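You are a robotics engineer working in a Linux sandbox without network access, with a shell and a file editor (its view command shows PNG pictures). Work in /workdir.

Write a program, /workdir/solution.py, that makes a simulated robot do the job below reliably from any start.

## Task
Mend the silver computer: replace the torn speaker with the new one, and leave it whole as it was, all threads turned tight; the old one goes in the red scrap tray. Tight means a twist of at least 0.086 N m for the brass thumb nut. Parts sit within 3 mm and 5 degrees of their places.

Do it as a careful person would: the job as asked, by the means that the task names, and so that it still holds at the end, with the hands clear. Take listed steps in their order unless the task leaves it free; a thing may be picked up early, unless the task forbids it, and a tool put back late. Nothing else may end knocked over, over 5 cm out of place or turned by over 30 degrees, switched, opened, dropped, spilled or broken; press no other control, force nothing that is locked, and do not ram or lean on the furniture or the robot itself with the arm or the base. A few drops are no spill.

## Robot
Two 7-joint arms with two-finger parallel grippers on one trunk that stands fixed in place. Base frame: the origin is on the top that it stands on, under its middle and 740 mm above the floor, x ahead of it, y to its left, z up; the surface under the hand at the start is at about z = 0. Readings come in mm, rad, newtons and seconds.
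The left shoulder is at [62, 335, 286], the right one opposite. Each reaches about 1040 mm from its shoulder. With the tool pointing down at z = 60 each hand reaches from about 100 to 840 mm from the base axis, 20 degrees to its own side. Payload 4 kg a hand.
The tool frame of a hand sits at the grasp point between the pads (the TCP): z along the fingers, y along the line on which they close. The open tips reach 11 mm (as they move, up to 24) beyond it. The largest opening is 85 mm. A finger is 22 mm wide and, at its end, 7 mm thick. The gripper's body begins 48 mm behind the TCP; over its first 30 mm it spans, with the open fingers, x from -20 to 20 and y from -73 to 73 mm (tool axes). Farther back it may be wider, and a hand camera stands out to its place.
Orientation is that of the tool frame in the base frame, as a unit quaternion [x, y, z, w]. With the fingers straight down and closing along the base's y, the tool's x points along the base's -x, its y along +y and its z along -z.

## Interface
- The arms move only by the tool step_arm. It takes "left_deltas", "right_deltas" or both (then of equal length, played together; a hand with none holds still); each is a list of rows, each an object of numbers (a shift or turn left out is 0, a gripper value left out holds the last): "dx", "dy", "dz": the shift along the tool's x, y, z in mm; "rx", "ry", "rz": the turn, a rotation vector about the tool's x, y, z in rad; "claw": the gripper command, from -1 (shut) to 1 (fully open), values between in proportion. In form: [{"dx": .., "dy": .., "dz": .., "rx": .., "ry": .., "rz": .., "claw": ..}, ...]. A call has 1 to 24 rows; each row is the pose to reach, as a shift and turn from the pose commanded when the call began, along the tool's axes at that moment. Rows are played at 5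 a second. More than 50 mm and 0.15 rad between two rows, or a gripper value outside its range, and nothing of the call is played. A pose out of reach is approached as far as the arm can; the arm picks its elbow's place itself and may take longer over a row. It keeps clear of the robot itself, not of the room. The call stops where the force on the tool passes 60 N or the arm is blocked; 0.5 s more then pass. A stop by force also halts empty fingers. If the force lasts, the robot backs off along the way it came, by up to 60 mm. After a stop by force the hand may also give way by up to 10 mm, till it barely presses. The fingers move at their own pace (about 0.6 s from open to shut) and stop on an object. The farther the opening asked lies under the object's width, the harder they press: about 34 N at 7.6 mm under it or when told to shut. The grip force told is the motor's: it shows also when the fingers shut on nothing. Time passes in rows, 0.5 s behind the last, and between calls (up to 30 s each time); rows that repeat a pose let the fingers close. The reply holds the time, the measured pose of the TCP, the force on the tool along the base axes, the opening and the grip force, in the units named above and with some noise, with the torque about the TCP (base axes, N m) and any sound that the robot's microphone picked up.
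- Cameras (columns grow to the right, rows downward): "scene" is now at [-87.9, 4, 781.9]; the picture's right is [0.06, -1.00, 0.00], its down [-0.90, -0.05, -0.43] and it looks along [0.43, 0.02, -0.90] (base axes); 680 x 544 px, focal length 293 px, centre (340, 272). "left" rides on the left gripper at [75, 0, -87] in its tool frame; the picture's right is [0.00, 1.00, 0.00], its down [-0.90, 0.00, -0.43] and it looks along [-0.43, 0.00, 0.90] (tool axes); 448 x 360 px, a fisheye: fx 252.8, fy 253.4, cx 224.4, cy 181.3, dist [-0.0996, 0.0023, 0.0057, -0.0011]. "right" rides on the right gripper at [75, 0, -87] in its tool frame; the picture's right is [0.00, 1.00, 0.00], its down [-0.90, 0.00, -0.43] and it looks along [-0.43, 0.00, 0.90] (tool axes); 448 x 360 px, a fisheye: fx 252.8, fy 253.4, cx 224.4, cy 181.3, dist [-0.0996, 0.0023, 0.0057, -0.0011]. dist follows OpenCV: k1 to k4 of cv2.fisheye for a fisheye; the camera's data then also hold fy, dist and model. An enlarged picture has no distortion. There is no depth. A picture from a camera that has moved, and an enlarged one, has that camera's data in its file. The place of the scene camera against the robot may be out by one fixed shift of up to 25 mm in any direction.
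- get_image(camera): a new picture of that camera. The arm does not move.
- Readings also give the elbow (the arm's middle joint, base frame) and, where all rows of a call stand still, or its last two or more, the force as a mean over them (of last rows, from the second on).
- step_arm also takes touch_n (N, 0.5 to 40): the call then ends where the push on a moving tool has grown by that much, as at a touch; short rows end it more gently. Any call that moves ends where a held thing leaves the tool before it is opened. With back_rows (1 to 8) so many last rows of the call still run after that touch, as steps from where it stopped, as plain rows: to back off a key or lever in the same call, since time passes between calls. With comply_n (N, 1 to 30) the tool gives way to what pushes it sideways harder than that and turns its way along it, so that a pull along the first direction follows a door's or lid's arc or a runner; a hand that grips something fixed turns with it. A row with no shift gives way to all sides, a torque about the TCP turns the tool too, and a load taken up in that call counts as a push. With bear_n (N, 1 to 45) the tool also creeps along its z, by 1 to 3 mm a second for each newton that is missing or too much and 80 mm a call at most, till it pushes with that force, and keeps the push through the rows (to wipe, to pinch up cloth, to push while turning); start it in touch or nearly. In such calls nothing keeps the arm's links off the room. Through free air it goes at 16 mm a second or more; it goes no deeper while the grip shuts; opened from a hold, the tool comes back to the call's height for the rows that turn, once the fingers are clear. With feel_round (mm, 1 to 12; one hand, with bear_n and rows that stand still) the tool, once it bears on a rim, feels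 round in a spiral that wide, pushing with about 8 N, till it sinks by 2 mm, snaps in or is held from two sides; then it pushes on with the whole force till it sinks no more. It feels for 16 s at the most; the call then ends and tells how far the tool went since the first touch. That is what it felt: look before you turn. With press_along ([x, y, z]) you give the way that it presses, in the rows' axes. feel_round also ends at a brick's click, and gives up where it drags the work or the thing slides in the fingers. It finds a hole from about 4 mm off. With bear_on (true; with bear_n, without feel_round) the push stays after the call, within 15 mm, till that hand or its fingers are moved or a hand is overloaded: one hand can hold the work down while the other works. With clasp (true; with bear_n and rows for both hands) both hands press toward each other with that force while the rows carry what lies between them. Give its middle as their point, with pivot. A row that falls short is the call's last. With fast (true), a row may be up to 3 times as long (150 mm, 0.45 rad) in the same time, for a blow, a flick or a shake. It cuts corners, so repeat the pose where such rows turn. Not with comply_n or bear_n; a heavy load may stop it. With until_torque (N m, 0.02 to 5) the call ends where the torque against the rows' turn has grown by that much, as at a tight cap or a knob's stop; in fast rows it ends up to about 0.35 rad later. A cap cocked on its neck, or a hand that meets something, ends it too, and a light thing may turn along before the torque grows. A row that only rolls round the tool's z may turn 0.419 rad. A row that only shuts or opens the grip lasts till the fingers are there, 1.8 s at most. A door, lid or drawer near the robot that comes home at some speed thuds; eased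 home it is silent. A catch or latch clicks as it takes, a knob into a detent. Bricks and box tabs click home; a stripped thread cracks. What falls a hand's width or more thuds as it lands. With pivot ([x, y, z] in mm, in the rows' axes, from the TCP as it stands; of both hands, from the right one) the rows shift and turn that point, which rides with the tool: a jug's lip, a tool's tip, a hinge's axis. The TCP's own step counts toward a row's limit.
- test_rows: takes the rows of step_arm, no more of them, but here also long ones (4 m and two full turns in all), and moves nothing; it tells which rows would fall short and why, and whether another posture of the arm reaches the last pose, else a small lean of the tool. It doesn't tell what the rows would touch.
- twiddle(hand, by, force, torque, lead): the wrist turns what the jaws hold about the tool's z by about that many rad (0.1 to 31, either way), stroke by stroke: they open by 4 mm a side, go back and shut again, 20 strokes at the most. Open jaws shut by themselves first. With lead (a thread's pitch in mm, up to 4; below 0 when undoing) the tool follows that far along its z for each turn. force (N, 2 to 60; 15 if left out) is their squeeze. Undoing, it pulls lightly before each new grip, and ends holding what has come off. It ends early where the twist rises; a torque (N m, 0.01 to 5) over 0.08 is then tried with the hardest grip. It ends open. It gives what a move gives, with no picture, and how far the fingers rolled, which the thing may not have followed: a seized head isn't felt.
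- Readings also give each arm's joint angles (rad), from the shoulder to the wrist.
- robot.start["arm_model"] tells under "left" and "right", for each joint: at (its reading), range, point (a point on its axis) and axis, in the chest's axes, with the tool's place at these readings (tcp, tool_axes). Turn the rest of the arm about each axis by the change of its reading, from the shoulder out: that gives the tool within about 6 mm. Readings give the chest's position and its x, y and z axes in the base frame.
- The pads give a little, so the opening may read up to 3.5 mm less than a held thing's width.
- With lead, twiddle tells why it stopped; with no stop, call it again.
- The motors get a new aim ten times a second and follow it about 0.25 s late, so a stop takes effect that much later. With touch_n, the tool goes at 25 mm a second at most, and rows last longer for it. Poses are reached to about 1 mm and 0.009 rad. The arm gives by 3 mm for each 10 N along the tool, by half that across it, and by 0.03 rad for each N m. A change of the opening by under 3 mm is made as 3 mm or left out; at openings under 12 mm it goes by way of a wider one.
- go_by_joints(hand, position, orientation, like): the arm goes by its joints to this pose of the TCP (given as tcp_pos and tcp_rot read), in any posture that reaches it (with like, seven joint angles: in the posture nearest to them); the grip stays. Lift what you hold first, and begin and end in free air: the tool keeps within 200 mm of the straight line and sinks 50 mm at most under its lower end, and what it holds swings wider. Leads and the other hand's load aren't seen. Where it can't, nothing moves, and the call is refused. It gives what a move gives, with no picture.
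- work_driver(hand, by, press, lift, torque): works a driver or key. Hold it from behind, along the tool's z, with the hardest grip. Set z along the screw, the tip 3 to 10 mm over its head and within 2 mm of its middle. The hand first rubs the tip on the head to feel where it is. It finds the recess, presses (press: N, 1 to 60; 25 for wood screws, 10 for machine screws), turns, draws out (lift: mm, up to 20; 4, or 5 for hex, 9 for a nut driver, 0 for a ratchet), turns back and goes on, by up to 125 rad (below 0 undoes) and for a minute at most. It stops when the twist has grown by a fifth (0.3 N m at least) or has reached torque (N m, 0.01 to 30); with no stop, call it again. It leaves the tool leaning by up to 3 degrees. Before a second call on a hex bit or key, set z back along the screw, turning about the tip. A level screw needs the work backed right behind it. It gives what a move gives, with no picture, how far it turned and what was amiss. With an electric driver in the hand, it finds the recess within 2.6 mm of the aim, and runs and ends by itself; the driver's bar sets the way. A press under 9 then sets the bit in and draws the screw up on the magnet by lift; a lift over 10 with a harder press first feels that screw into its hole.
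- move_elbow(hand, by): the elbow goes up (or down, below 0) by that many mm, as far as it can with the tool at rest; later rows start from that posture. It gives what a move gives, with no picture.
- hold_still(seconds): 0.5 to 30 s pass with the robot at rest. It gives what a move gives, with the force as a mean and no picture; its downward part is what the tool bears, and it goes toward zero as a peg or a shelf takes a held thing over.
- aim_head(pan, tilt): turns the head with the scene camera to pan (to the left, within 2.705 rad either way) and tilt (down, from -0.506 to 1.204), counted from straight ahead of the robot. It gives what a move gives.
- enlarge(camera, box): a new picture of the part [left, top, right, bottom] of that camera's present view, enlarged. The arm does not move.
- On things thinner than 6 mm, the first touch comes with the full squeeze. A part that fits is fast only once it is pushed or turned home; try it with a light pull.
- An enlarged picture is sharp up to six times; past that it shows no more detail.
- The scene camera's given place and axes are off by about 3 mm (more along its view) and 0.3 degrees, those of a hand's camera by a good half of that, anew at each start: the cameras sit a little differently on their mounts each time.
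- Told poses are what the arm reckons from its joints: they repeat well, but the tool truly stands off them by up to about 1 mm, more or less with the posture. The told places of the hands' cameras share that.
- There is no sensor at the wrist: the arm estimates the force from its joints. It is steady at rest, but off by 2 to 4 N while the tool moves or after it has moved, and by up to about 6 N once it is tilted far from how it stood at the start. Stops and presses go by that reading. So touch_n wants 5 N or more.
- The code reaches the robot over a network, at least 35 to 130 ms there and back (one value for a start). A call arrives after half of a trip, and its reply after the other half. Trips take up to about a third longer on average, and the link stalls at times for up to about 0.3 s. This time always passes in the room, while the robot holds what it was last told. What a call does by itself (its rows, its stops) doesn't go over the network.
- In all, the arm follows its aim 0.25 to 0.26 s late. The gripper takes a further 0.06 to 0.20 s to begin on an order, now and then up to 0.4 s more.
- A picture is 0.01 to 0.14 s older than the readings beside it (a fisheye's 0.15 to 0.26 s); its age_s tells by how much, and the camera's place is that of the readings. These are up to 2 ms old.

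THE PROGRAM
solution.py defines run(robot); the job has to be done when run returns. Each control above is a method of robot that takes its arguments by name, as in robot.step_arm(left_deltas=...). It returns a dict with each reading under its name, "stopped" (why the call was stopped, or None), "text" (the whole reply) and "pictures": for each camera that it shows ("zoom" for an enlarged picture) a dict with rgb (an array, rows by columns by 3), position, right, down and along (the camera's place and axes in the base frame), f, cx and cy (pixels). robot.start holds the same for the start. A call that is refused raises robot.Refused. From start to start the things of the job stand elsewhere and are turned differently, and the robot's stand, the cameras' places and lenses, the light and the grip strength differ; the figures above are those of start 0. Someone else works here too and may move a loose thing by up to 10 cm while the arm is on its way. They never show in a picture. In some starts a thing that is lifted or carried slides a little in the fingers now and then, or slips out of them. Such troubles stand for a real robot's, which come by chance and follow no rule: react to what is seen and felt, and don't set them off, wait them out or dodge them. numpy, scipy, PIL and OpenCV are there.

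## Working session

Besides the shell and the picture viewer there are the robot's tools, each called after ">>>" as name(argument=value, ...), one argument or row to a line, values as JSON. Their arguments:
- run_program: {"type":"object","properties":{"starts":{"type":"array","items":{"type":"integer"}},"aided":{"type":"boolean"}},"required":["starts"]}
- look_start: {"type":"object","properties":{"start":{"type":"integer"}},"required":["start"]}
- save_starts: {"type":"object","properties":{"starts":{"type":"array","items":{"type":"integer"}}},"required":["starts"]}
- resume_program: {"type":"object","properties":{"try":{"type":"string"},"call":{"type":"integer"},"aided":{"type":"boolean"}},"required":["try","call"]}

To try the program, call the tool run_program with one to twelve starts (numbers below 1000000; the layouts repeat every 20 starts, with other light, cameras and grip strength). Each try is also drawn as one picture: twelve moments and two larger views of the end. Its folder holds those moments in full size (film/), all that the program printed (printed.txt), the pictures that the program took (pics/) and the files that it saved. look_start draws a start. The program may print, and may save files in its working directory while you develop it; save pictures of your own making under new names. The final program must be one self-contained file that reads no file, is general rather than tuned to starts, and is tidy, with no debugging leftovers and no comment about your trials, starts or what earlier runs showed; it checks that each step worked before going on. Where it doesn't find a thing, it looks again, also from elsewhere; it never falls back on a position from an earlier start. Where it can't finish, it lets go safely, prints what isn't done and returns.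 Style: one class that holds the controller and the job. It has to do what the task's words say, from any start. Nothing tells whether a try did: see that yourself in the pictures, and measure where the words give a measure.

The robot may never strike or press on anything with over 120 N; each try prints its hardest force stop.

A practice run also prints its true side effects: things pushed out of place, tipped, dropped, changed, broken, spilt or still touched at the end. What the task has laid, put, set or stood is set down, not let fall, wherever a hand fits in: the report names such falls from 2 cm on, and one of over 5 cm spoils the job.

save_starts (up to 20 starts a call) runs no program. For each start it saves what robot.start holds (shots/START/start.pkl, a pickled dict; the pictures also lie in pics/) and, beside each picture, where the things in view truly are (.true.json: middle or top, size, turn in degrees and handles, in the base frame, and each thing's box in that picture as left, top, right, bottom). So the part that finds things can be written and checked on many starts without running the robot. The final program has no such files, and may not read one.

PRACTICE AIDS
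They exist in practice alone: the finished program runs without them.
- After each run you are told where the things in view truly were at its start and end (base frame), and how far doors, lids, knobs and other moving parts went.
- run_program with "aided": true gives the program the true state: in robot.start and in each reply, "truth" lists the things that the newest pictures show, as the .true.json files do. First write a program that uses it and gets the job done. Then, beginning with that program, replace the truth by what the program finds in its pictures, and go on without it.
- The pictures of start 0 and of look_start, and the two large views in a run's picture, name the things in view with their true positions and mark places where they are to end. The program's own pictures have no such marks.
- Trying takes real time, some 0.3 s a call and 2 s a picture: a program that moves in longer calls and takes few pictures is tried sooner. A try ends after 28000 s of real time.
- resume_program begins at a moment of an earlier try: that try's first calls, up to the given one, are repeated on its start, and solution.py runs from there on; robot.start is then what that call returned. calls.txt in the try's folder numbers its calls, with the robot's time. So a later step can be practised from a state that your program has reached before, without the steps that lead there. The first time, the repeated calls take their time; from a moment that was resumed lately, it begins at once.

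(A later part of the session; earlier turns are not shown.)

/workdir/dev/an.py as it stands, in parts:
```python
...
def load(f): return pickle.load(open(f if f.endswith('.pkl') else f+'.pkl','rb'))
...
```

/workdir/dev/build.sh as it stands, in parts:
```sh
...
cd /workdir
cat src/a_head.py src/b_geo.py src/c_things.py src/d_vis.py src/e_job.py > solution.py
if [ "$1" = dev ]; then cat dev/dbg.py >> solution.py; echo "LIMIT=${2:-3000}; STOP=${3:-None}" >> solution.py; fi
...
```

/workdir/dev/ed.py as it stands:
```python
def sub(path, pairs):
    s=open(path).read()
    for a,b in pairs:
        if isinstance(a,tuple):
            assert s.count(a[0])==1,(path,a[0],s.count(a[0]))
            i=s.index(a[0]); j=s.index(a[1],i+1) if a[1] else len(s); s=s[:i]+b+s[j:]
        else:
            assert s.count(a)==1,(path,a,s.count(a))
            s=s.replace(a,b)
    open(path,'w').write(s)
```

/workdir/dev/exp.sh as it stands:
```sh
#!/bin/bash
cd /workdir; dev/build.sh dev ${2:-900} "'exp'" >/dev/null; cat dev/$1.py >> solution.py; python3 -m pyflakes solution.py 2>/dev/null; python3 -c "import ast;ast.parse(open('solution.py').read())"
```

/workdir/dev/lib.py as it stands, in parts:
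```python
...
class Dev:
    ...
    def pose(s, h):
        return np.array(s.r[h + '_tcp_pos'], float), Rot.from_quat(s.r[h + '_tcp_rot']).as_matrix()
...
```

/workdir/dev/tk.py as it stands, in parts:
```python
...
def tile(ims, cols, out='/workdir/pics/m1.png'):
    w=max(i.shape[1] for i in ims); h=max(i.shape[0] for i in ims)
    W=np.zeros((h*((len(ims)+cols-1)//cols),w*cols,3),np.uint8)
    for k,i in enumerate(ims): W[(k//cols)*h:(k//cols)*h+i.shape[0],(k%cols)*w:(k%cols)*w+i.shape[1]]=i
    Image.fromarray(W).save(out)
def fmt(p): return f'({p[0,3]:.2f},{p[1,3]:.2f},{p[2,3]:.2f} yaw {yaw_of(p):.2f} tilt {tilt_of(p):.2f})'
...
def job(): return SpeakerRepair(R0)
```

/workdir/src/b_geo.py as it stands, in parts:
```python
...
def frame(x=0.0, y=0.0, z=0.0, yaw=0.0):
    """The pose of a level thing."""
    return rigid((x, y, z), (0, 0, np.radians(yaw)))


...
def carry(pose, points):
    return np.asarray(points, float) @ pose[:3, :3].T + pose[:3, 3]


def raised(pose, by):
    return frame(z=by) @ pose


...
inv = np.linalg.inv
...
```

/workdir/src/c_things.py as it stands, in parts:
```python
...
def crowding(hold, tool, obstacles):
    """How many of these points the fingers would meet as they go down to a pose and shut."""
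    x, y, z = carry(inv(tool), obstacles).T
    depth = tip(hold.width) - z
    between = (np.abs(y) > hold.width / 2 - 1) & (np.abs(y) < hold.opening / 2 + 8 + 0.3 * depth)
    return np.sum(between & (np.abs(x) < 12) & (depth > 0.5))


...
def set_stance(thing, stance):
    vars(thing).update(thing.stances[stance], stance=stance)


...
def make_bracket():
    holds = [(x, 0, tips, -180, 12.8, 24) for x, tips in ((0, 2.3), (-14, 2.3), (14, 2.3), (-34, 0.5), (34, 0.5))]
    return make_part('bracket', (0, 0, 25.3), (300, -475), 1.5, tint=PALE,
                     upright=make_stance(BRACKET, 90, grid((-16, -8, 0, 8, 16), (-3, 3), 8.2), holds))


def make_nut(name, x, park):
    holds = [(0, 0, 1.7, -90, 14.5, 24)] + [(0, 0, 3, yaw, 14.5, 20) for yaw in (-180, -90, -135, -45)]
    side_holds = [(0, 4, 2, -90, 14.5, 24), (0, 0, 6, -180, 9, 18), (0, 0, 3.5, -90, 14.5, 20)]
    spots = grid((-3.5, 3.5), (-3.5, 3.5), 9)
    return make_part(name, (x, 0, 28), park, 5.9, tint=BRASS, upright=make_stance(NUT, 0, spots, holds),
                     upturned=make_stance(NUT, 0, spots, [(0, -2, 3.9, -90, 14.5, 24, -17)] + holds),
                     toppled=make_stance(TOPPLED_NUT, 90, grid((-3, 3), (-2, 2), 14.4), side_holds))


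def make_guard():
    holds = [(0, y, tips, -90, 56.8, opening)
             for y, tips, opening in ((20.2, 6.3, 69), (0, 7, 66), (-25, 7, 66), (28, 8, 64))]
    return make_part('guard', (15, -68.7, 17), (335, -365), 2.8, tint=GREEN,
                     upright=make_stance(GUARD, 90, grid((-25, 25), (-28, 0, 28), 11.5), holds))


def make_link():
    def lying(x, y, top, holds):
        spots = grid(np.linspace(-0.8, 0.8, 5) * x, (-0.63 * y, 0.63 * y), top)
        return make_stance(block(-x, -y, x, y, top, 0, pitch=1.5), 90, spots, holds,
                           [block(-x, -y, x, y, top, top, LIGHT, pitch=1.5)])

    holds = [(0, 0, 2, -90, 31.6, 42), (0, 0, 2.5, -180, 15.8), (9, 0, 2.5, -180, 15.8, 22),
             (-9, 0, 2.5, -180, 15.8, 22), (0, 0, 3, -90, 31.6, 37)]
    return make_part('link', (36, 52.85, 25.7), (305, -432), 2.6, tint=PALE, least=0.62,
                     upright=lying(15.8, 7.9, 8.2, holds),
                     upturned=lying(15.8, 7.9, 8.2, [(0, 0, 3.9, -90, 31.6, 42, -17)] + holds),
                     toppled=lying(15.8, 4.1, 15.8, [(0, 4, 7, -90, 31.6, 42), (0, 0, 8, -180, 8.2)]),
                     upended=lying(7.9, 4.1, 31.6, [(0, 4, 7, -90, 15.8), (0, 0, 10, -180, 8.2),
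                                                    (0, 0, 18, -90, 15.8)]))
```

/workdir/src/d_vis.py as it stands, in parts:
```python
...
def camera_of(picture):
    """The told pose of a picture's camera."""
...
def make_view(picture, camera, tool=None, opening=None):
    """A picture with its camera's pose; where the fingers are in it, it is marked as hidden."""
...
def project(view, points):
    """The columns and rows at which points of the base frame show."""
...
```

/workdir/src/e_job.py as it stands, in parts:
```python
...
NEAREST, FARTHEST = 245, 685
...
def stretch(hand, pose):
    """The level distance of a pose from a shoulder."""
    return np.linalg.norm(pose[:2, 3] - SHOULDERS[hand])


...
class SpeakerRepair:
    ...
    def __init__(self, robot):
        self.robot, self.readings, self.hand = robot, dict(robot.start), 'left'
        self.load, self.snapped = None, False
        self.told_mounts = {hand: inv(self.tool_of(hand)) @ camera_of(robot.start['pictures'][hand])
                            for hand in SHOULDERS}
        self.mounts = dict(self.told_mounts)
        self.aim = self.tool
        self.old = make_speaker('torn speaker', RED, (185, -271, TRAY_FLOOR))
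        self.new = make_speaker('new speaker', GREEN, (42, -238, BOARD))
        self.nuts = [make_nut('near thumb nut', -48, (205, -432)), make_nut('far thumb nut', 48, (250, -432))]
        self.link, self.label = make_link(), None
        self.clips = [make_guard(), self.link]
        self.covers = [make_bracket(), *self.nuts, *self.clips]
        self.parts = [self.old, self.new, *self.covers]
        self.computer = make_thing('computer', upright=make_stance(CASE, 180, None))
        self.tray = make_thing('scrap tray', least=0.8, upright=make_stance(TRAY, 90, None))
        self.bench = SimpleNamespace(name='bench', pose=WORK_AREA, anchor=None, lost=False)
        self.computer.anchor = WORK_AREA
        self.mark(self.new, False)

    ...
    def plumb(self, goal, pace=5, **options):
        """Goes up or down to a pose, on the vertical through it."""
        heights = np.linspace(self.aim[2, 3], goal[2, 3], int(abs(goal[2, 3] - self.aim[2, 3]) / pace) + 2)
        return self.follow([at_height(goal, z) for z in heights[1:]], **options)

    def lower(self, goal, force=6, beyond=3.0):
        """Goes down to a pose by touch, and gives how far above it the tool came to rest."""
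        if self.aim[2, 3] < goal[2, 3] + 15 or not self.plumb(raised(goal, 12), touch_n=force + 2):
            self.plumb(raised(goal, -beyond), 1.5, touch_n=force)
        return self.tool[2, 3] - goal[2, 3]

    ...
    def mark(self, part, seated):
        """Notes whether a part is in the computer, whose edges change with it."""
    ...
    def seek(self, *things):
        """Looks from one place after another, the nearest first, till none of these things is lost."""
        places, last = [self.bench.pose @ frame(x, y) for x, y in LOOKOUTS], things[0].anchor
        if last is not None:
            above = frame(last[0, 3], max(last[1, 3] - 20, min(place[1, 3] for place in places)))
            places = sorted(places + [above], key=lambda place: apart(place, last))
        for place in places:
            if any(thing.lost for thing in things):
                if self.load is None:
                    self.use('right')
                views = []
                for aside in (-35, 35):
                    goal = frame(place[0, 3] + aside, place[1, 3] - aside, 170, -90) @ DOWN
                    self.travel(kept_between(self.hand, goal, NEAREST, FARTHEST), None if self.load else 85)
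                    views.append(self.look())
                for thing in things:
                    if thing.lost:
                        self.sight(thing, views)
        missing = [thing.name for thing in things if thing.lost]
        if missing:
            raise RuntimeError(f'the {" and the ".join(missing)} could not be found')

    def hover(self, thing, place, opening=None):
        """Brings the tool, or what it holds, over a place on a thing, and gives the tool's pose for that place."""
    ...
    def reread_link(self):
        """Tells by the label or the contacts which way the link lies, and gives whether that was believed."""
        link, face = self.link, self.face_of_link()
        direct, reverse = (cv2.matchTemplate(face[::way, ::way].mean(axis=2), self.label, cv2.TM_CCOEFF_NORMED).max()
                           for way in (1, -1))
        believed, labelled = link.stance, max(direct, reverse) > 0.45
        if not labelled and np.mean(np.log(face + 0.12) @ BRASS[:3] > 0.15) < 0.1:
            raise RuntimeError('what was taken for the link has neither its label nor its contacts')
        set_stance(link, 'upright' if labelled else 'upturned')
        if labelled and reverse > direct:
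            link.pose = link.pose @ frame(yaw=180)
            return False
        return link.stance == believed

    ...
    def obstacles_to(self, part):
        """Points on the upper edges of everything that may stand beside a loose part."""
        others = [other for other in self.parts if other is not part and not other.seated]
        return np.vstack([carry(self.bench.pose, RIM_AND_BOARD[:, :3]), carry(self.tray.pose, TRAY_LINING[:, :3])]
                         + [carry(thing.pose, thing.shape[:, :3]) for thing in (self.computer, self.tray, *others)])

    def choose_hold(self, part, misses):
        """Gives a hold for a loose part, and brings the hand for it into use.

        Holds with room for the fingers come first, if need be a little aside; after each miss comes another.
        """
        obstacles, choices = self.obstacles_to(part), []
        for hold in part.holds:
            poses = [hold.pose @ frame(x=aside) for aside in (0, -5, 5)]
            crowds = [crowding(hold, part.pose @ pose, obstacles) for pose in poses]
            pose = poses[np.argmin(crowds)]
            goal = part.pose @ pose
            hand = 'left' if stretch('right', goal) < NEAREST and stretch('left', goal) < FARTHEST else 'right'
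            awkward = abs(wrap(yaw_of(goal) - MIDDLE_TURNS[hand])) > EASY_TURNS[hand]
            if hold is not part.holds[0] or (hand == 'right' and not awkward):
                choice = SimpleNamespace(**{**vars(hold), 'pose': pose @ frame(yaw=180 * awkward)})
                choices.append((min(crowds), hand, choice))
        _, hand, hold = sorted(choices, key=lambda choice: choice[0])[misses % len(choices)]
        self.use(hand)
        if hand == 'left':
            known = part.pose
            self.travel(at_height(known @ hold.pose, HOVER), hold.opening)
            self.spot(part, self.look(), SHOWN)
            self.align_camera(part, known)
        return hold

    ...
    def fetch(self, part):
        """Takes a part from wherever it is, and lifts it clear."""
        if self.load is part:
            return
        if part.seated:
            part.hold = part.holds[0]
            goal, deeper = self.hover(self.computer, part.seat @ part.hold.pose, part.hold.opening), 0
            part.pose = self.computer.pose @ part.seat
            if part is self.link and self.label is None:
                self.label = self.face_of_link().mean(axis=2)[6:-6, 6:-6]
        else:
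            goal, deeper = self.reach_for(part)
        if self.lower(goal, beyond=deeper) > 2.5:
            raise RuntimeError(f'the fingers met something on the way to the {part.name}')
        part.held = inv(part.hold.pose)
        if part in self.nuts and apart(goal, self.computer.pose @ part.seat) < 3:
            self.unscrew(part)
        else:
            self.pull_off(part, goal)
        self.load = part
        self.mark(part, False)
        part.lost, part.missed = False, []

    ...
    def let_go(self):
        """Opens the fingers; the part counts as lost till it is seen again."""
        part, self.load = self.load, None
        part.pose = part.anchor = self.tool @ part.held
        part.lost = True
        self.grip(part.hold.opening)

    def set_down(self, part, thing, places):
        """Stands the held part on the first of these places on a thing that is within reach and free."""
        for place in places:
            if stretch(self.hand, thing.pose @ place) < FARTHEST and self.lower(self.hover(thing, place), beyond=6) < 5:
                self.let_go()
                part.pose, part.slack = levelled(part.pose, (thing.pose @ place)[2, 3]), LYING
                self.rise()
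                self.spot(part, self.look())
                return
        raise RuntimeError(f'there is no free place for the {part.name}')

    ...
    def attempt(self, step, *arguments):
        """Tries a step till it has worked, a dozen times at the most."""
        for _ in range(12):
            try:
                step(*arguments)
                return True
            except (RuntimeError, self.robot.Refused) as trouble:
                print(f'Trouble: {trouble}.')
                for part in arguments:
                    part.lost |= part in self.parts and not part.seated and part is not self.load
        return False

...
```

```bash
cd /workdir && python3 - <<'E'
exec(open('dev/ed.py').read())
sub('src/c_things.py',[
("(335, -365), 2.8","(378, -420), 2.8"),
("(0, 0, 8, -180, 8.2)]),","(0, 0, 8, -180, 8.2, 16)]),"),
("(0, 0, 6, -180, 9, 18)","(0, 0, 6, -180, 9, 16)"),
])
sub('src/e_job.py',[
("""            poses = [hold.pose @ frame(x=aside) for aside in (0, -5, 5)]
""","""            length = np.abs(carry(inv(hold.pose), part.shape[:, :3])[:, 0]).max()
            poses = [hold.pose @ frame(x=way * aside) for aside in (0, 3.5, 7, 10.5, 14) for way in (-1, 1)
                     if aside < length]
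"""),
("""        if self.lower(goal, beyond=deeper) > 2.5:
            raise RuntimeError(f'the fingers met something on the way to the {part.name}')
""","""        short = self.lower(goal, beyond=deeper)
        if short > (2.5 if part.seated else 11):
            raise RuntimeError(f'the fingers met something on the way to the {part.name}')
        if short > 2.5:
            self.plumb(raised(self.aim, 1))
"""),
("""            if stretch(self.hand, thing.pose @ place) < FARTHEST and self.lower(self.hover(thing, place), beyond=6) < 5:
                self.let_go()
""","""            if stretch(self.hand, thing.pose @ place) > FARTHEST:
                continue
            if self.lower(self.hover(thing, place), beyond=6) < (15 if part.lost else 5):
                self.let_go()
"""),
("max(direct, reverse) > 0.45","max(direct, reverse) > 0.28"),
("""        missing = [thing.name for thing in things if thing.lost]
        if missing:
            raise RuntimeError(f'the {" and the ".join(missing)} could not be found')
""","""        for thing in things:
            if thing.lost:
                thing.missed = []
                raise RuntimeError(f'the {thing.name} could not be found')
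"""),
('''Tries a step till it has worked, a dozen times at the most."""
        for _ in range(12):''','''Tries a step till it has worked, two dozen times at the most."""
        for _ in range(24):'''),
])
E
cat > dev/t12.py <<'E'
exec(open('/workdir/dev/tk.py').read())
j=job(); j.computer.pose=j.bench.pose=frame(251,130); j.tray.pose=j.bench.pose@frame(185,-271,8)
for p in j.parts[1:]: j.mark(p,False); p.pose=j.bench.pose@p.park
j.use=lambda h:None
for p in j.parts[1:]:
    print(p.name,[int(crowding(h,p.pose@h.pose,j.obstacles_to(p))) for h in p.holds])
def show(n): print(n.name,[(fmt(h.pose),int(crowding(h,n.pose@h.pose,j.obstacles_to(n)))) for h in [j.choose_hold(n,k) for k in range(3)]])
n=j.link; set_stance(n,'toppled'); n.pose=frame(367,-6,8,-33); show(n)
j.mark(j.covers[0],True); n=j.nuts[1]; set_stance(n,'toppled'); n.pose=frame(290.4,108.6,14.5,-89); show(n)
ims=[]
for s in (13,3,15,5):
    st=pickle.load(open(f'/workdir/shots/{s}/start.pkl','rb')); p=st['pictures']['scene']; v=make_view(p,camera_of(p))
    b={13:(251,130),3:(251,180),15:(201,80),5:(251,80)}[s]; im=cv2.resize(p['rgb'],None,fx=2,fy=2)
    for q in j.covers:
        for u in project(v,carry(frame(*b)@q.park,q.stances['upright']['shape'][:,:3])): cv2.circle(im,(int(2*u[0]),int(2*u[1])),1,(255,255,0),-1)
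    ims.append(im[150:750,450:1350])
tile(ims,2)
E
rm -f pics/m1.png; python3 dev/t12.py
```

```text
new speaker [0, 0, 0, 0, 0]
bracket [0, 0, 0, 0, 0]
near thumb nut [0, 0, 0, 0, 0]
far thumb nut [0, 0, 0, 0, 0]
guard [0, 0, 0, 0]
link [0, 0, 0, 0, 0]
link [('(14.00,0.00,32.54 yaw -180.00 tilt 0.00)', 1), ('(-0.00,11.00,30.52 yaw -90.00 tilt 0.00)', 7), ('(14.00,0.00,32.54 yaw -180.00 tilt 0.00)', 1)]
far thumb nut [('(0.00,0.00,30.55 yaw -180.00 tilt 0.00)', 2), ('(0.00,0.00,28.01 yaw -90.00 tilt 0.00)', 20), ('(0.00,0.50,26.51 yaw -90.00 tilt 0.00)', 26)]
```

View /workdir/pics/m1.png

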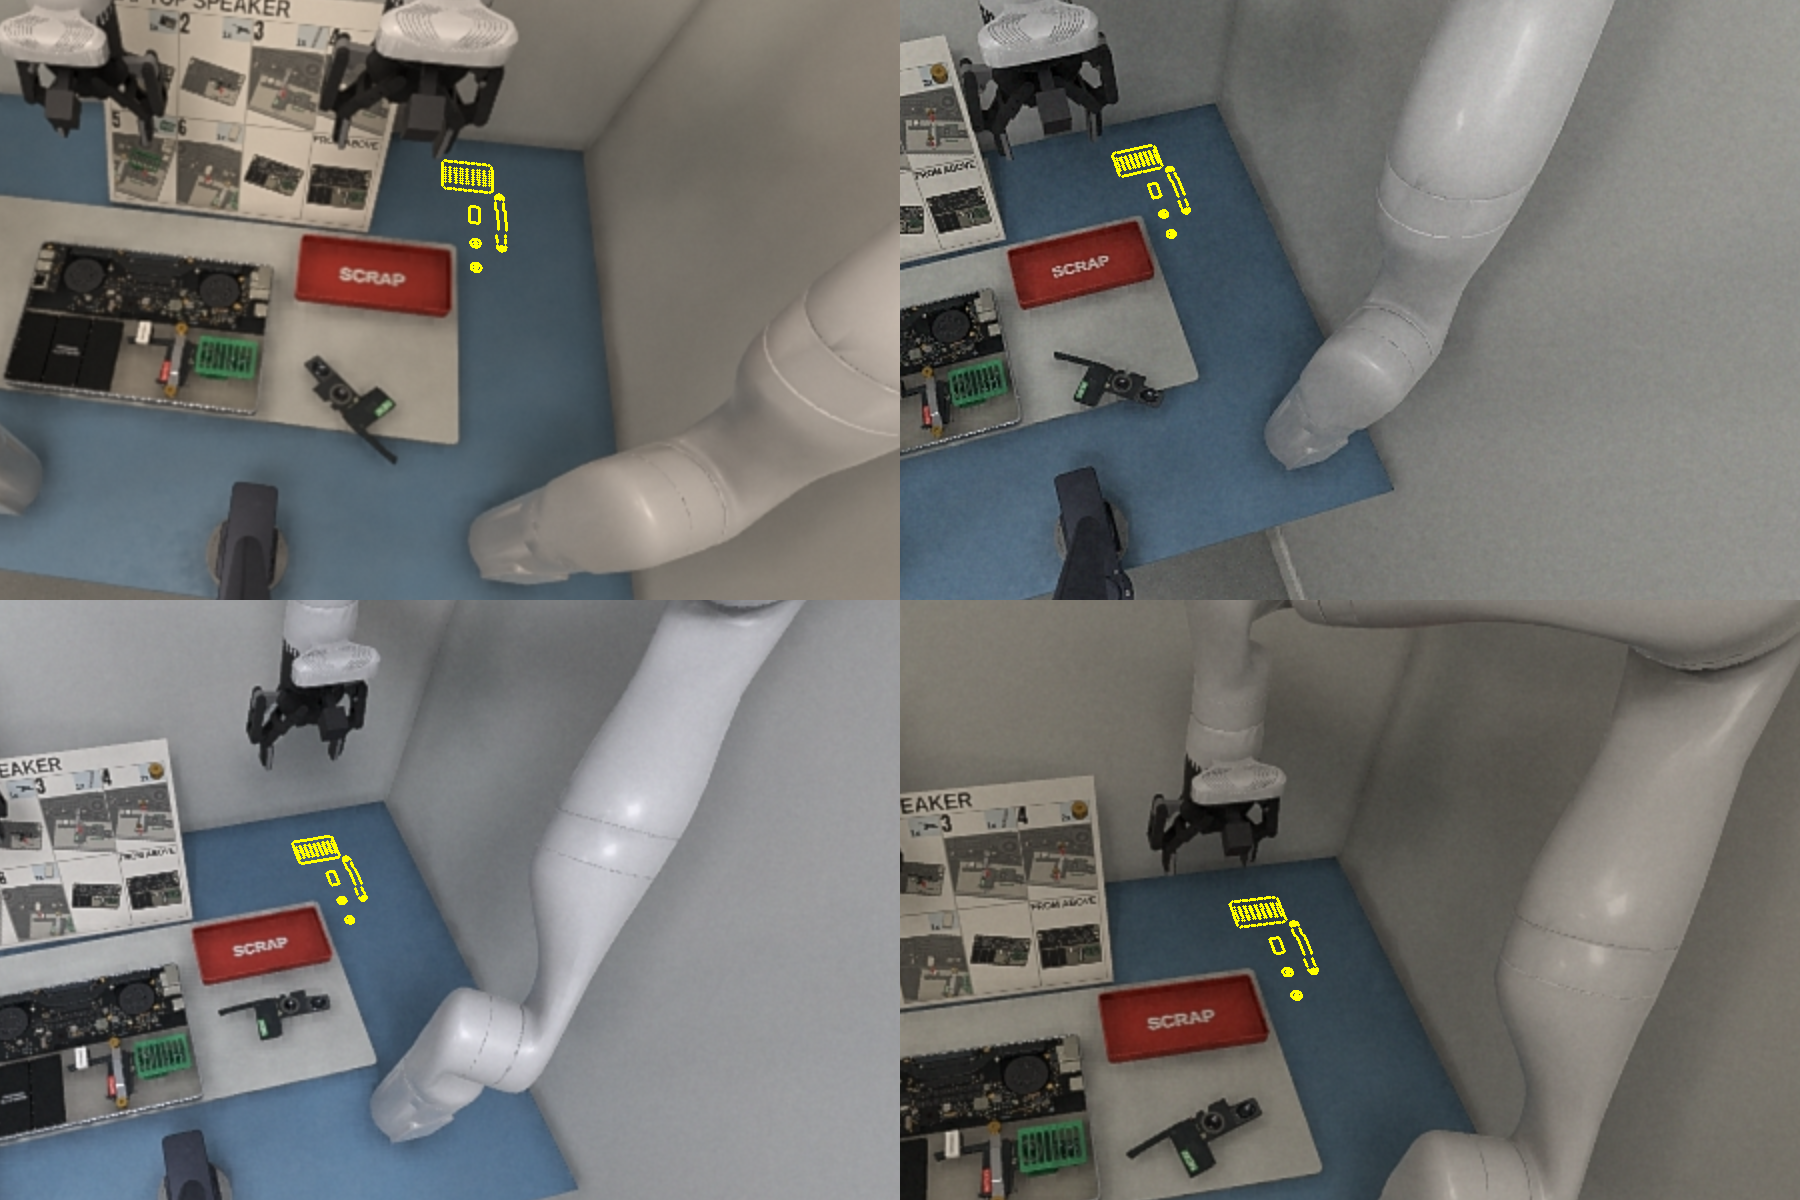

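```bash
cd /workdir && python3 - <<'E'
exec(open('dev/ed.py').read())
sub('src/c_things.py',[
("(378, -420), 2.8","(335, -410), 2.8"),
("(305, -432), 2.6","(255, -432), 2.6"),
("(300, -475), 1.5","(295, -483), 1.5"),
])
sub('src/e_job.py',[
("make_nut('near thumb nut', -48, (205, -432)), make_nut('far thumb nut', 48, (250, -432))","make_nut('near thumb nut', -48, (200, -478)), make_nut('far thumb nut', 48, (200, -432))"),
])
E
python3 dev/t12.py | head -6; dev/exp.sh e16 3000; awk 'length>120{print FILENAME": "FNR}' src/*
```

```text
new speaker [0, 0, 0, 0, 0]
bracket [0, 0, 0, 0, 0]
near thumb nut [0, 0, 0, 0, 0]
far thumb nut [0, 0, 0, 0, 0]
guard [0, 0, 0, 0]
link [0, 0, 0, 0, 0]
```

>>> run_program(
  starts=[62,66,73,75,77,78,79,81],
  aided=true,
)

```text
start 62: the program ran to its end; ended at 967 s after 414 calls; force stops 0; side effects: none; picture: runs/027_start62/film.png
truly, at the start (base frame, mm): new speaker middle [240.0, -178.0, 14.0], turned 48.0 degrees; speaker bracket middle [251.0, 130.0, 30.0], turned -90.0 degrees; brass thumb nut middle [203.0, 130.0, 33.0], turned -90.0 degrees; brass thumb nut middle [299.0, 130.0, 33.0], turned -90.0 degrees; green speaker guard middle [266.0, 61.0, 23.0], turned -90.0 degrees; white speaker link middle [287.0, 183.0, 30.0], turned -90.0 degrees; torn speaker middle [253.0, 115.0, 20.0], turned -90.0 degrees; red scrap tray top [436.0, -141.0, 12.0], turned -90.0 degrees; red scrap tray middle [436.0, -141.0, 18.0], turned -90.0 degrees; speaker leaflet middle [625.0, 197.0, 133.0], turned -89.0 degrees; silver computer middle [309.0, 189.0, 22.0], turned -90.0 degrees; repair work board middle [351.0, 159.0, 4.0], turned -90.0 degrees
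truly, at the end (base frame, mm): new speaker middle [240.0, -178.0, 14.0], turned 48.0 degrees; speaker bracket middle [251.0, 130.0, 30.0], turned -90.0 degrees; brass thumb nut middle [203.0, 130.0, 33.0], turned -90.0 degrees; brass thumb nut middle [299.0, 130.0, 33.0], turned 131.0 degrees; green speaker guard middle [266.0, 61.0, 23.0], turned -90.0 degrees; white speaker link middle [287.0, 183.0, 30.0], turned -89.0 degrees; torn speaker middle [253.0, 115.0, 20.0], turned -90.0 degrees; red scrap tray top [494.0, -143.0, 12.0], turned -96.0 degrees; red scrap tray middle [494.0, -143.0, 18.0], turned -96.0 degrees; purple cloth middle [375.0, 710.0, 14.0], its own corners [[258.0, 761.0, 12.0], [280.0, 651.0, 1.0], [426.0, 612.0, 1.0], [464.0, 821.0, 1.0]], 34% lying open
Trouble: the guard was dropped on purpose.
Trouble: the fingers did not close on the guard.
Trouble: the fingers did not close on the guard.
Trouble: the fingers did not close on the guard.
Trouble: the fingers did not close on the guard.
Trouble: the fingers did not close on the guard.
Trouble: the link was dropped on purpose.
Trouble: the far thumb nut was dropped on purpose.
Trouble: the link was dropped on purpose.
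Trouble: the fingers did not close on the guard.
finished
calls 414 real 957

start 66: the program ran to its end; ended at 1023 s after 412 calls; force stops 0; side effects: none; picture: runs/027_start66/film.png
truly, at the start (base frame, mm): new speaker middle [198.0, -134.0, 14.0], turned -71.0 degrees; speaker bracket middle [251.0, 130.0, 30.0], turned -90.0 degrees; brass thumb nut middle [203.0, 130.0, 33.0], turned -90.0 degrees; brass thumb nut middle [299.0, 130.0, 33.0], turned -90.0 degrees; green speaker guard middle [266.0, 61.0, 23.0], turned -90.0 degrees; white speaker link middle [287.0, 183.0, 30.0], turned -90.0 degrees; torn speaker middle [253.0, 115.0, 20.0], turned -90.0 degrees; red scrap tray top [436.0, -141.0, 12.0], turned -90.0 degrees; red scrap tray middle [436.0, -141.0, 18.0], turned -90.0 degrees; speaker leaflet middle [617.0, 170.0, 133.0], turned -90.0 degrees; silver computer middle [309.0, 189.0, 22.0], turned -90.0 degrees; repair work board middle [351.0, 159.0, 4.0], turned -90.0 degrees
truly, at the end (base frame, mm): new speaker middle [198.0, -134.0, 14.0], turned -71.0 degrees; speaker bracket middle [251.0, 130.0, 30.0], turned -90.0 degrees; brass thumb nut middle [204.0, 130.0, 33.0], turned -90.0 degrees; brass thumb nut middle [300.0, 130.0, 33.0], turned 37.0 degrees; green speaker guard middle [267.0, 61.0, 23.0], turned -90.0 degrees; white speaker link middle [287.0, 183.0, 30.0], turned -90.0 degrees; torn speaker middle [254.0, 115.0, 20.0], turned -90.0 degrees; red scrap tray top [436.0, -141.0, 12.0], turned -90.0 degrees; red scrap tray middle [436.0, -141.0, 18.0], turned -90.0 degrees; purple cloth middle [375.0, 710.0, 14.0], its own corners [[257.0, 761.0, 12.0], [280.0, 652.0, 1.0], [426.0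, 612.0, 1.0], [464.0, 821.0, 1.0]], 34% lying open
Trouble: the link was dropped on purpose.
Trouble: the far thumb nut was dropped on purpose.
Trouble: the link was dropped on purpose.
Trouble: what was taken for the link has neither its label nor its contacts.
Trouble: the far thumb nut was dropped on purpose.
finished
calls 412 real 1021

start 73: the program ran to its end; ended at 1106 s after 421 calls; force stops 0; side effects: sr scrap is still touched; picture: runs/027_start73/film.png
truly, at the start (base frame, mm): new speaker middle [227.0, -131.0, 14.0], turned 49.0 degrees; speaker bracket middle [251.0, 130.0, 30.0], turned -90.0 degrees; brass thumb nut middle [203.0, 130.0, 33.0], turned -90.0 degrees; brass thumb nut middle [299.0, 130.0, 33.0], turned -90.0 degrees; green speaker guard middle [266.0, 61.0, 23.0], turned -90.0 degrees; white speaker link middle [287.0, 183.0, 30.0], turned -90.0 degrees; torn speaker middle [253.0, 115.0, 20.0], turned -90.0 degrees; red scrap tray top [436.0, -141.0, 12.0], turned -90.0 degrees; red scrap tray middle [436.0, -141.0, 18.0], turned -90.0 degrees; speaker leaflet middle [624.0, 77.0, 133.0], turned -91.0 degrees; silver computer middle [309.0, 189.0, 22.0], turned -90.0 degrees; repair work board middle [351.0, 159.0, 4.0], turned -90.0 degrees
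truly, at the end (base frame, mm): new speaker middle [227.0, -131.0, 14.0], turned 49.0 degrees; speaker bracket middle [251.0, 131.0, 31.0], turned -90.0 degrees; brass thumb nut middle [203.0, 130.0, 33.0], turned -90.0 degrees; brass thumb nut middle [371.0, -66.0, 15.0], turned -87.0 degrees; green speaker guard middle [586.0, -281.0, 6.0], turned -90.0 degrees; white speaker link middle [506.0, -303.0, 4.0], turned -89.0 degrees; torn speaker middle [253.0, 115.0, 20.0], turned -90.0 degrees; red scrap tray top [434.0, -139.0, 12.0], turned -87.0 degrees; red scrap tray middle [434.0, -139.0, 18.0], turned -87.0 degrees; repair work board middle [351.0, 159.0, 4.0], turned -90.0 degrees; silver computer middle [309.0, 189.0, 22.0], turned -90.0 degrees; speaker leaflet middle [624.0, 77.0, 133.0], turned -91.0 degrees; purple cloth middle [375.0, 710.0, 14.0], its own corners [[258.0, 761.0, 12.0], [280.0, 651.0, 1.0], [426.0, 612.0, 1.0], [464.0, 821.0, 1.0]], 34% lying open
Trouble: the link was dropped on purpose.
Trouble: the guard was dropped on purpose.
Trouble: the link was dropped on purpose.
Trouble: the far thumb nut was dropped on purpose.
Trouble: the fingers did not close on the far thumb nut.
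Trouble: the fingers did not close on the far thumb nut.
Trouble: the fingers did not close on the far thumb nut.
Trouble: the far thumb nut is not where it was.
Trouble: the fingers met something on the way to the far thumb nut.
Trouble: the fingers did not close on the far thumb nut.
Trouble: the fingers met something on the way to the far thumb nut.
Trouble: the far thumb nut is not where it was.
Trouble: the far thumb nut is not where it was.
Trouble: the fingers did not close on the far thumb nut.
Trouble: the fingers met something on the way to the far thumb nut.
Trouble: the fingers did not close on the far thumb nut.
Trouble: the far thumb nut is not where it was.
Trouble: the far thumb nut is not where it was.
Trouble: the far thumb nut is not where it was.
Trouble: the fingers did not close on the far thumb nut.
Trouble: the fingers did not close on the far thumb nut.
Trouble: the fingers met something on the way to the far thumb nut.
Trouble: the fingers did not close on the far thumb nut.
Trouble: the fingers met something on the way to the far thumb nut.
Trouble: the far thumb nut is not where it was.
Trouble: the fingers met something on the way to the far thumb nut.
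Trouble: the fingers met something on the way to the far thumb nut.
calls 421 real 1185

start 75: the program ran to its end; ended at 447 s after 231 calls; force stops 0; side effects: sr link is still touched; picture: runs/027_start75/film.png
truly, at the start (base frame, mm): new speaker middle [249.0, -183.0, 14.0], turned -90.0 degrees; speaker bracket middle [201.0, 80.0, 30.0], turned -90.0 degrees; brass thumb nut middle [153.0, 80.0, 33.0], turned -90.0 degrees; brass thumb nut middle [249.0, 80.0, 33.0], turned -90.0 degrees; green speaker guard middle [216.0, 11.0, 23.0], turned -90.0 degrees; white speaker link middle [237.0, 133.0, 30.0], turned -90.0 degrees; torn speaker middle [203.0, 65.0, 20.0], turned -90.0 degrees; red scrap tray top [386.0, -191.0, 12.0], turned -90.0 degrees; speaker leaflet middle [578.0, 123.0, 133.0], turned -91.0 degrees; silver computer middle [259.0, 139.0, 22.0], turned -90.0 degrees; repair work board middle [301.0, 109.0, 4.0], turned -90.0 degrees; red scrap tray middle [386.0, -191.0, 18.0], turned -90.0 degrees
truly, at the end (base frame, mm): new speaker middle [249.0, -184.0, 14.0], turned -90.0 degrees; speaker bracket middle [201.0, 81.0, 31.0], turned -90.0 degrees; brass thumb nut middle [153.0, 80.0, 33.0], turned -90.0 degrees; brass thumb nut middle [398.0, -353.0, 5.0], turned -157.0 degrees; green speaker guard middle [534.0, -331.0, 6.0], turned -90.0 degrees; white speaker link middle [281.0, -192.0, 26.0], turned 109.0 degrees; torn speaker middle [203.0, 65.0, 20.0], turned -90.0 degrees; red scrap tray top [386.0, -191.0, 12.0], turned -90.0 degrees; red scrap tray middle [386.0, -191.0, 18.0], turned -90.0 degrees; repair work board middle [301.0, 109.0, 4.0], turned -90.0 degrees; silver computer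 middle [259.0, 139.0, 22.0], turned -90.0 degrees; purple cloth middle [325.0, 660.0, 14.0], its own corners [[207.0, 711.0, 12.0], [230.0, 602.0, 1.0], [376.0, 562.0, 1.0], [414.0, 771.0, 1.0]], 34% lying open; speaker leaflet middle [578.0, 123.0, 133.0], turned -91.0 degrees
Trouble: the far thumb nut was dropped on purpose.
Trouble: the link was dropped on purpose.
Trouble: there is no room to turn the link over.
Trouble: there is no room to turn the link over.
Trouble: there is no room to turn the link over.
Trouble: there is no room to turn the link over.
Trouble: there is no room to turn the link over.
Trouble: there is no room to turn the link over.
Trouble: there is no room to turn the link over.
Trouble: there is no room to turn the link over.
Trouble: there is no room to turn the link over.
Trouble: there is no room to turn the link over.
Trouble: there is no room to turn the link over.
Trouble: there is no room to turn the link over.
Trouble: there is no room to turn the link over.
Trouble: there is no room to turn the link over.
Trouble: there is no room to turn the link over.
Trouble: there is no room to turn the link over.
Trouble: there is no room to turn the link over.
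Trouble: there is no room to turn the link over.
Trouble: there is no room to turn the link over.
Trouble: there is no room to turn the link over.
Trouble: there is no room to turn the link over.
Trouble: there is no room to turn the link over.
Trouble: there is no room to turn the link over.
calls 231 real 450

start 77: the program ran to its end; ended at 752 s after 337 calls; force stops 0; side effects: none; picture: runs/027_start77/film.png
truly, at the start (base frame, mm): new speaker middle [222.0, -111.0, 14.0], turned 18.0 degrees; speaker bracket middle [251.0, 180.0, 30.0], turned -90.0 degrees; brass thumb nut middle [203.0, 180.0, 33.0], turned -90.0 degrees; brass thumb nut middle [299.0, 180.0, 33.0], turned -90.0 degrees; green speaker guard middle [266.0, 111.0, 23.0], turned -90.0 degrees; white speaker link middle [287.0, 233.0, 30.0], turned -90.0 degrees; torn speaker middle [253.0, 165.0, 20.0], turned -90.0 degrees; red scrap tray top [436.0, -91.0, 12.0], turned -90.0 degrees; red scrap tray middle [436.0, -91.0, 18.0], turned -90.0 degrees; silver computer middle [309.0, 239.0, 22.0], turned -90.0 degrees; speaker leaflet middle [617.0, 220.0, 133.0], turned -90.0 degrees; repair work board middle [351.0, 209.0, 4.0], turned -90.0 degrees
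truly, at the end (base frame, mm): new speaker middle [223.0, -111.0, 14.0], turned 18.0 degrees; speaker bracket middle [251.0, 181.0, 30.0], turned -90.0 degrees; brass thumb nut middle [204.0, 180.0, 33.0], turned -90.0 degrees; brass thumb nut middle [300.0, 180.0, 33.0], turned 118.0 degrees; green speaker guard middle [267.0, 111.0, 23.0], turned -90.0 degrees; white speaker link middle [288.0, 233.0, 30.0], turned -90.0 degrees; torn speaker middle [254.0, 165.0, 20.0], turned -90.0 degrees; red scrap tray top [436.0, -91.0, 12.0], turned -90.0 degrees; red scrap tray middle [436.0, -91.0, 18.0], turned -90.0 degrees; purple cloth middle [375.0, 760.0, 14.0], its own corners [[258.0, 811.0, 12.0], [280.0, 701.0, 1.0], [426.0, 662.0, 1.0], [464.0, 871.0, 1.0]], 34% lying open; silver computer middle [310.0, 240.0, 22.0], turned -90.0 degrees
Trouble: the link was dropped on purpose.
Trouble: the far thumb nut was dropped on purpose.
Trouble: the link was dropped on purpose.
Trouble: the far thumb nut was dropped on purpose.
finished
calls 337 real 745

start 78: the program ran to its end; ended at 1044 s after 421 calls; force stops 0; side effects: none; picture: runs/027_start78/film.png
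truly, at the start (base frame, mm): new speaker middle [172.0, -198.0, 14.0], turned 78.0 degrees; speaker bracket middle [201.0, 80.0, 30.0], turned -90.0 degrees; brass thumb nut middle [153.0, 80.0, 33.0], turned -90.0 degrees; brass thumb nut middle [249.0, 80.0, 33.0], turned -90.0 degrees; green speaker guard middle [216.0, 11.0, 23.0], turned -90.0 degrees; white speaker link middle [237.0, 133.0, 30.0], turned -90.0 degrees; torn speaker middle [203.0, 65.0, 20.0], turned -90.0 degrees; red scrap tray top [386.0, -191.0, 12.0], turned -90.0 degrees; red scrap tray middle [386.0, -191.0, 18.0], turned -90.0 degrees; speaker leaflet middle [574.0, 117.0, 133.0], turned -90.0 degrees; silver computer middle [259.0, 139.0, 22.0], turned -90.0 degrees; repair work board middle [301.0, 109.0, 4.0], turned -90.0 degrees
truly, at the end (base frame, mm): new speaker middle [172.0, -198.0, 14.0], turned 78.0 degrees; speaker bracket middle [200.0, 80.0, 31.0], turned -90.0 degrees; brass thumb nut middle [153.0, 80.0, 33.0], turned -90.0 degrees; brass thumb nut middle [405.0, -352.0, 5.0], turned -160.0 degrees; green speaker guard middle [540.0, -329.0, 6.0], turned -90.0 degrees; white speaker link middle [334.0, -57.0, 12.0], turned 73.0 degrees; torn speaker middle [203.0, 65.0, 20.0], turned -90.0 degrees; red scrap tray top [386.0, -191.0, 12.0], turned -90.0 degrees; red scrap tray middle [386.0, -191.0, 18.0], turned -90.0 degrees; repair work board middle [301.0, 109.0, 4.0], turned -90.0 degrees; silver computer middle [259.0, 139.0, 22.0], turned -90.0 degrees; speaker leaflet middle [574.0, 117.0, 133.0], turned -90.0 degrees
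Trouble: the scrap tray could not be found.
Trouble: the far thumb nut was dropped on purpose.
Trouble: the link was dropped on purpose.
Trouble: the fingers met something on the way to the link.
Trouble: the fingers met something on the way to the link.
Trouble: the fingers met something on the way to the link.
Trouble: the fingers met something on the way to the link.
Trouble: the fingers did not close on the link.
Trouble: the fingers did not close on the link.
Trouble: the fingers met something on the way to the link.
Trouble: the fingers met something on the way to the link.
Trouble: the fingers met something on the way to the link.
Trouble: the fingers did not close on the link.
Trouble: the fingers did not close on the link.
Trouble: the fingers did not close on the link.
Trouble: the fingers met something on the way to the link.
Trouble: the fingers met something on the way to the link.
Trouble: the link is not where it was.
Trouble: the fingers met something on the way to the link.
Trouble: the link is not where it was.
Trouble: the fingers met something on the way to the link.
Trouble: the fingers did not close on the link.
Trouble: the left hand did not get where it was to go.
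Trouble: the left hand did not get where it was to go.
Trouble: the left hand did not get where it was to go.
Trouble: the left hand did not get where it was to go.
calls 421 real 1173

start 79: the program ran to its end; ended at 799 s after 346 calls; force stops 0; side effects: none; picture: runs/027_start79/film.png
truly, at the start (base frame, mm): new speaker middle [249.0, -183.0, 14.0], turned -90.0 degrees; speaker bracket middle [201.0, 80.0, 30.0], turned -90.0 degrees; brass thumb nut middle [153.0, 80.0, 33.0], turned -90.0 degrees; brass thumb nut middle [249.0, 80.0, 33.0], turned -90.0 degrees; green speaker guard middle [216.0, 11.0, 23.0], turned -90.0 degrees; white speaker link middle [237.0, 133.0, 30.0], turned -90.0 degrees; torn speaker middle [203.0, 65.0, 20.0], turned -90.0 degrees; red scrap tray top [386.0, -191.0, 12.0], turned -90.0 degrees; speaker leaflet middle [576.0, 188.0, 133.0], turned -90.0 degrees; repair work board middle [301.0, 109.0, 4.0], turned -90.0 degrees; silver computer middle [259.0, 139.0, 22.0], turned -90.0 degrees; red scrap tray middle [386.0, -191.0, 18.0], turned -90.0 degrees
truly, at the end (base frame, mm): new speaker middle [249.0, -183.0, 14.0], turned -90.0 degrees; speaker bracket middle [202.0, 80.0, 30.0], turned -90.0 degrees; brass thumb nut middle [154.0, 80.0, 33.0], turned -90.0 degrees; brass thumb nut middle [250.0, 80.0, 33.0], turned 144.0 degrees; green speaker guard middle [218.0, 11.0, 23.0], turned -90.0 degrees; white speaker link middle [238.0, 133.0, 30.0], turned -90.0 degrees; torn speaker middle [204.0, 64.0, 20.0], turned -90.0 degrees; red scrap tray top [386.0, -191.0, 12.0], turned -90.0 degrees; red scrap tray middle [386.0, -191.0, 18.0], turned -90.0 degrees; purple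 cloth middle [325.0, 660.0, 14.0], its own corners [[207.0, 711.0, 12.0], [230.0, 602.0, 1.0], [376.0, 562.0, 1.0], [414.0, 771.0, 1.0]], 34% lying open
Trouble: the link was dropped on purpose.
Trouble: the guard was dropped on purpose.
Trouble: the far thumb nut was dropped on purpose.
Trouble: the link was dropped on purpose.
Trouble: the far thumb nut was dropped on purpose.
finished
calls 346 real 829

start 81: the program ran to its end; ended at 2933 s after 1405 calls; force stops 0; side effects: none; picture: runs/027_start81/film.png
truly, at the start (base frame, mm): new speaker middle [173.0, -146.0, 14.0], turned 160.0 degrees; speaker bracket middle [201.0, 130.0, 30.0], turned -90.0 degrees; brass thumb nut middle [153.0, 130.0, 33.0], turned -90.0 degrees; brass thumb nut middle [249.0, 130.0, 33.0], turned -90.0 degrees; green speaker guard middle [216.0, 61.0, 23.0], turned -90.0 degrees; white speaker link middle [237.0, 183.0, 30.0], turned -90.0 degrees; torn speaker middle [203.0, 115.0, 20.0], turned -90.0 degrees; red scrap tray top [386.0, -141.0, 12.0], turned -90.0 degrees; speaker leaflet middle [567.0, 170.0, 133.0], turned -90.0 degrees; red scrap tray middle [386.0, -141.0, 18.0], turned -90.0 degrees; silver computer middle [259.0, 189.0, 22.0], turned -90.0 degrees; repair work board middle [301.0, 159.0, 4.0], turned -90.0 degrees
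truly, at the end (base frame, mm): new speaker middle [173.0, -146.0, 14.0], turned 160.0 degrees; speaker bracket middle [200.0, 131.0, 30.0], turned -90.0 degrees; brass thumb nut middle [152.0, 131.0, 33.0], turned -90.0 degrees; brass thumb nut middle [248.0, 131.0, 33.0], turned -119.0 degrees; green speaker guard middle [215.0, 63.0, 32.0], turned -90.0 degrees; white speaker link middle [455.0, -302.0, 4.0], turned -88.0 degrees; torn speaker middle [202.0, 116.0, 20.0], turned -91.0 degrees; red scrap tray top [386.0, -141.0, 12.0], turned -90.0 degrees; repair work board middle [301.0, 159.0, 4.0], turned -90.0 degrees; silver computer middle [259.0, 190.0, 22.0], turned -90.0 degrees; red scrap tray middle [386.0, -141.0, 18.0], turned -90.0 degrees; speaker leaflet middle [567.0, 170.0, 133.0], turned -90.0 degrees; purple cloth middle [325.0, 710.0, 14.0], its own corners [[207.0, 761.0, 12.0], [230.0, 652.0, 1.0], [376.0, 612.0, 1.0], [414.0, 821.0, 1.0]], 34% lying open
Trouble: the link was dropped on purpose.
Trouble: the guard was dropped on purpose.
Trouble: the guard slipped out of the fingers.
Trouble: the guard does not come away.
Trouble: the fingers did not close on the guard.
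Trouble: the guard is not where it was.
Trouble: the guard is not where it was.
Trouble: the guard is not where it was.
Trouble: the guard does not come away.
Trouble: the guard is not where it was.
Trouble: the guard does not come away.
Trouble: the guard is not where it was.
Trouble: the guard does not come away.
Trouble: the guard does not come away.
Trouble: the fingers did not close on the guard.
Trouble: the guard slipped out of the fingers.
Trouble: the guard does not come away.
Trouble: the guard is not where it was.
Trouble: the guard is not where it was.
Trouble: the guard does not come away.
Trouble: the guard is not where it was.
Trouble: the guard is not where it was.
Trouble: the far thumb nut was dropped on purpose.
Trouble: the link was dropped on purpose.
Trouble: the far thumb nut was dropped on purpose.
Trouble: the link was dropped on purpose.
Trouble: the far thumb nut was dropped on purpose.
Trouble: the thread of the far thumb nut does not catch.
Trouble: the guard is not where it was.
Trouble: the guard does not come away.
Trouble: the guard is not where it was.
Trouble: the guard does not come away.
Trouble: the guard is not where it was.
Trouble: the guard does not come away.
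Trouble: the guard is not where it was.
Trouble: the guard does not sit in its seat.
Trouble: the guard does not sit in its seat.
Trouble: the guard does not sit in its seat.
Trouble: the guard does not sit in its seat.
Trouble: the guard does not sit in its seat.
Trouble: the guard does not sit in its seat.
Trouble: the guard does not sit in its seat.
Trouble: the guard does not sit in its seat.
Trouble: the guard does not sit in its seat.
Trouble: the guard does not sit in its seat.
Trouble: the guard does not sit in its seat.
Trouble: the guard does not sit in its seat.
Trouble: the guard does not sit in its seat.
Trouble: the guard does not sit in its seat.
Trouble: the guard does not sit in its seat.
Trouble: the guard does not sit in its seat.
Trouble: the guard does not sit in its seat.
calls 1405 real 2831
```

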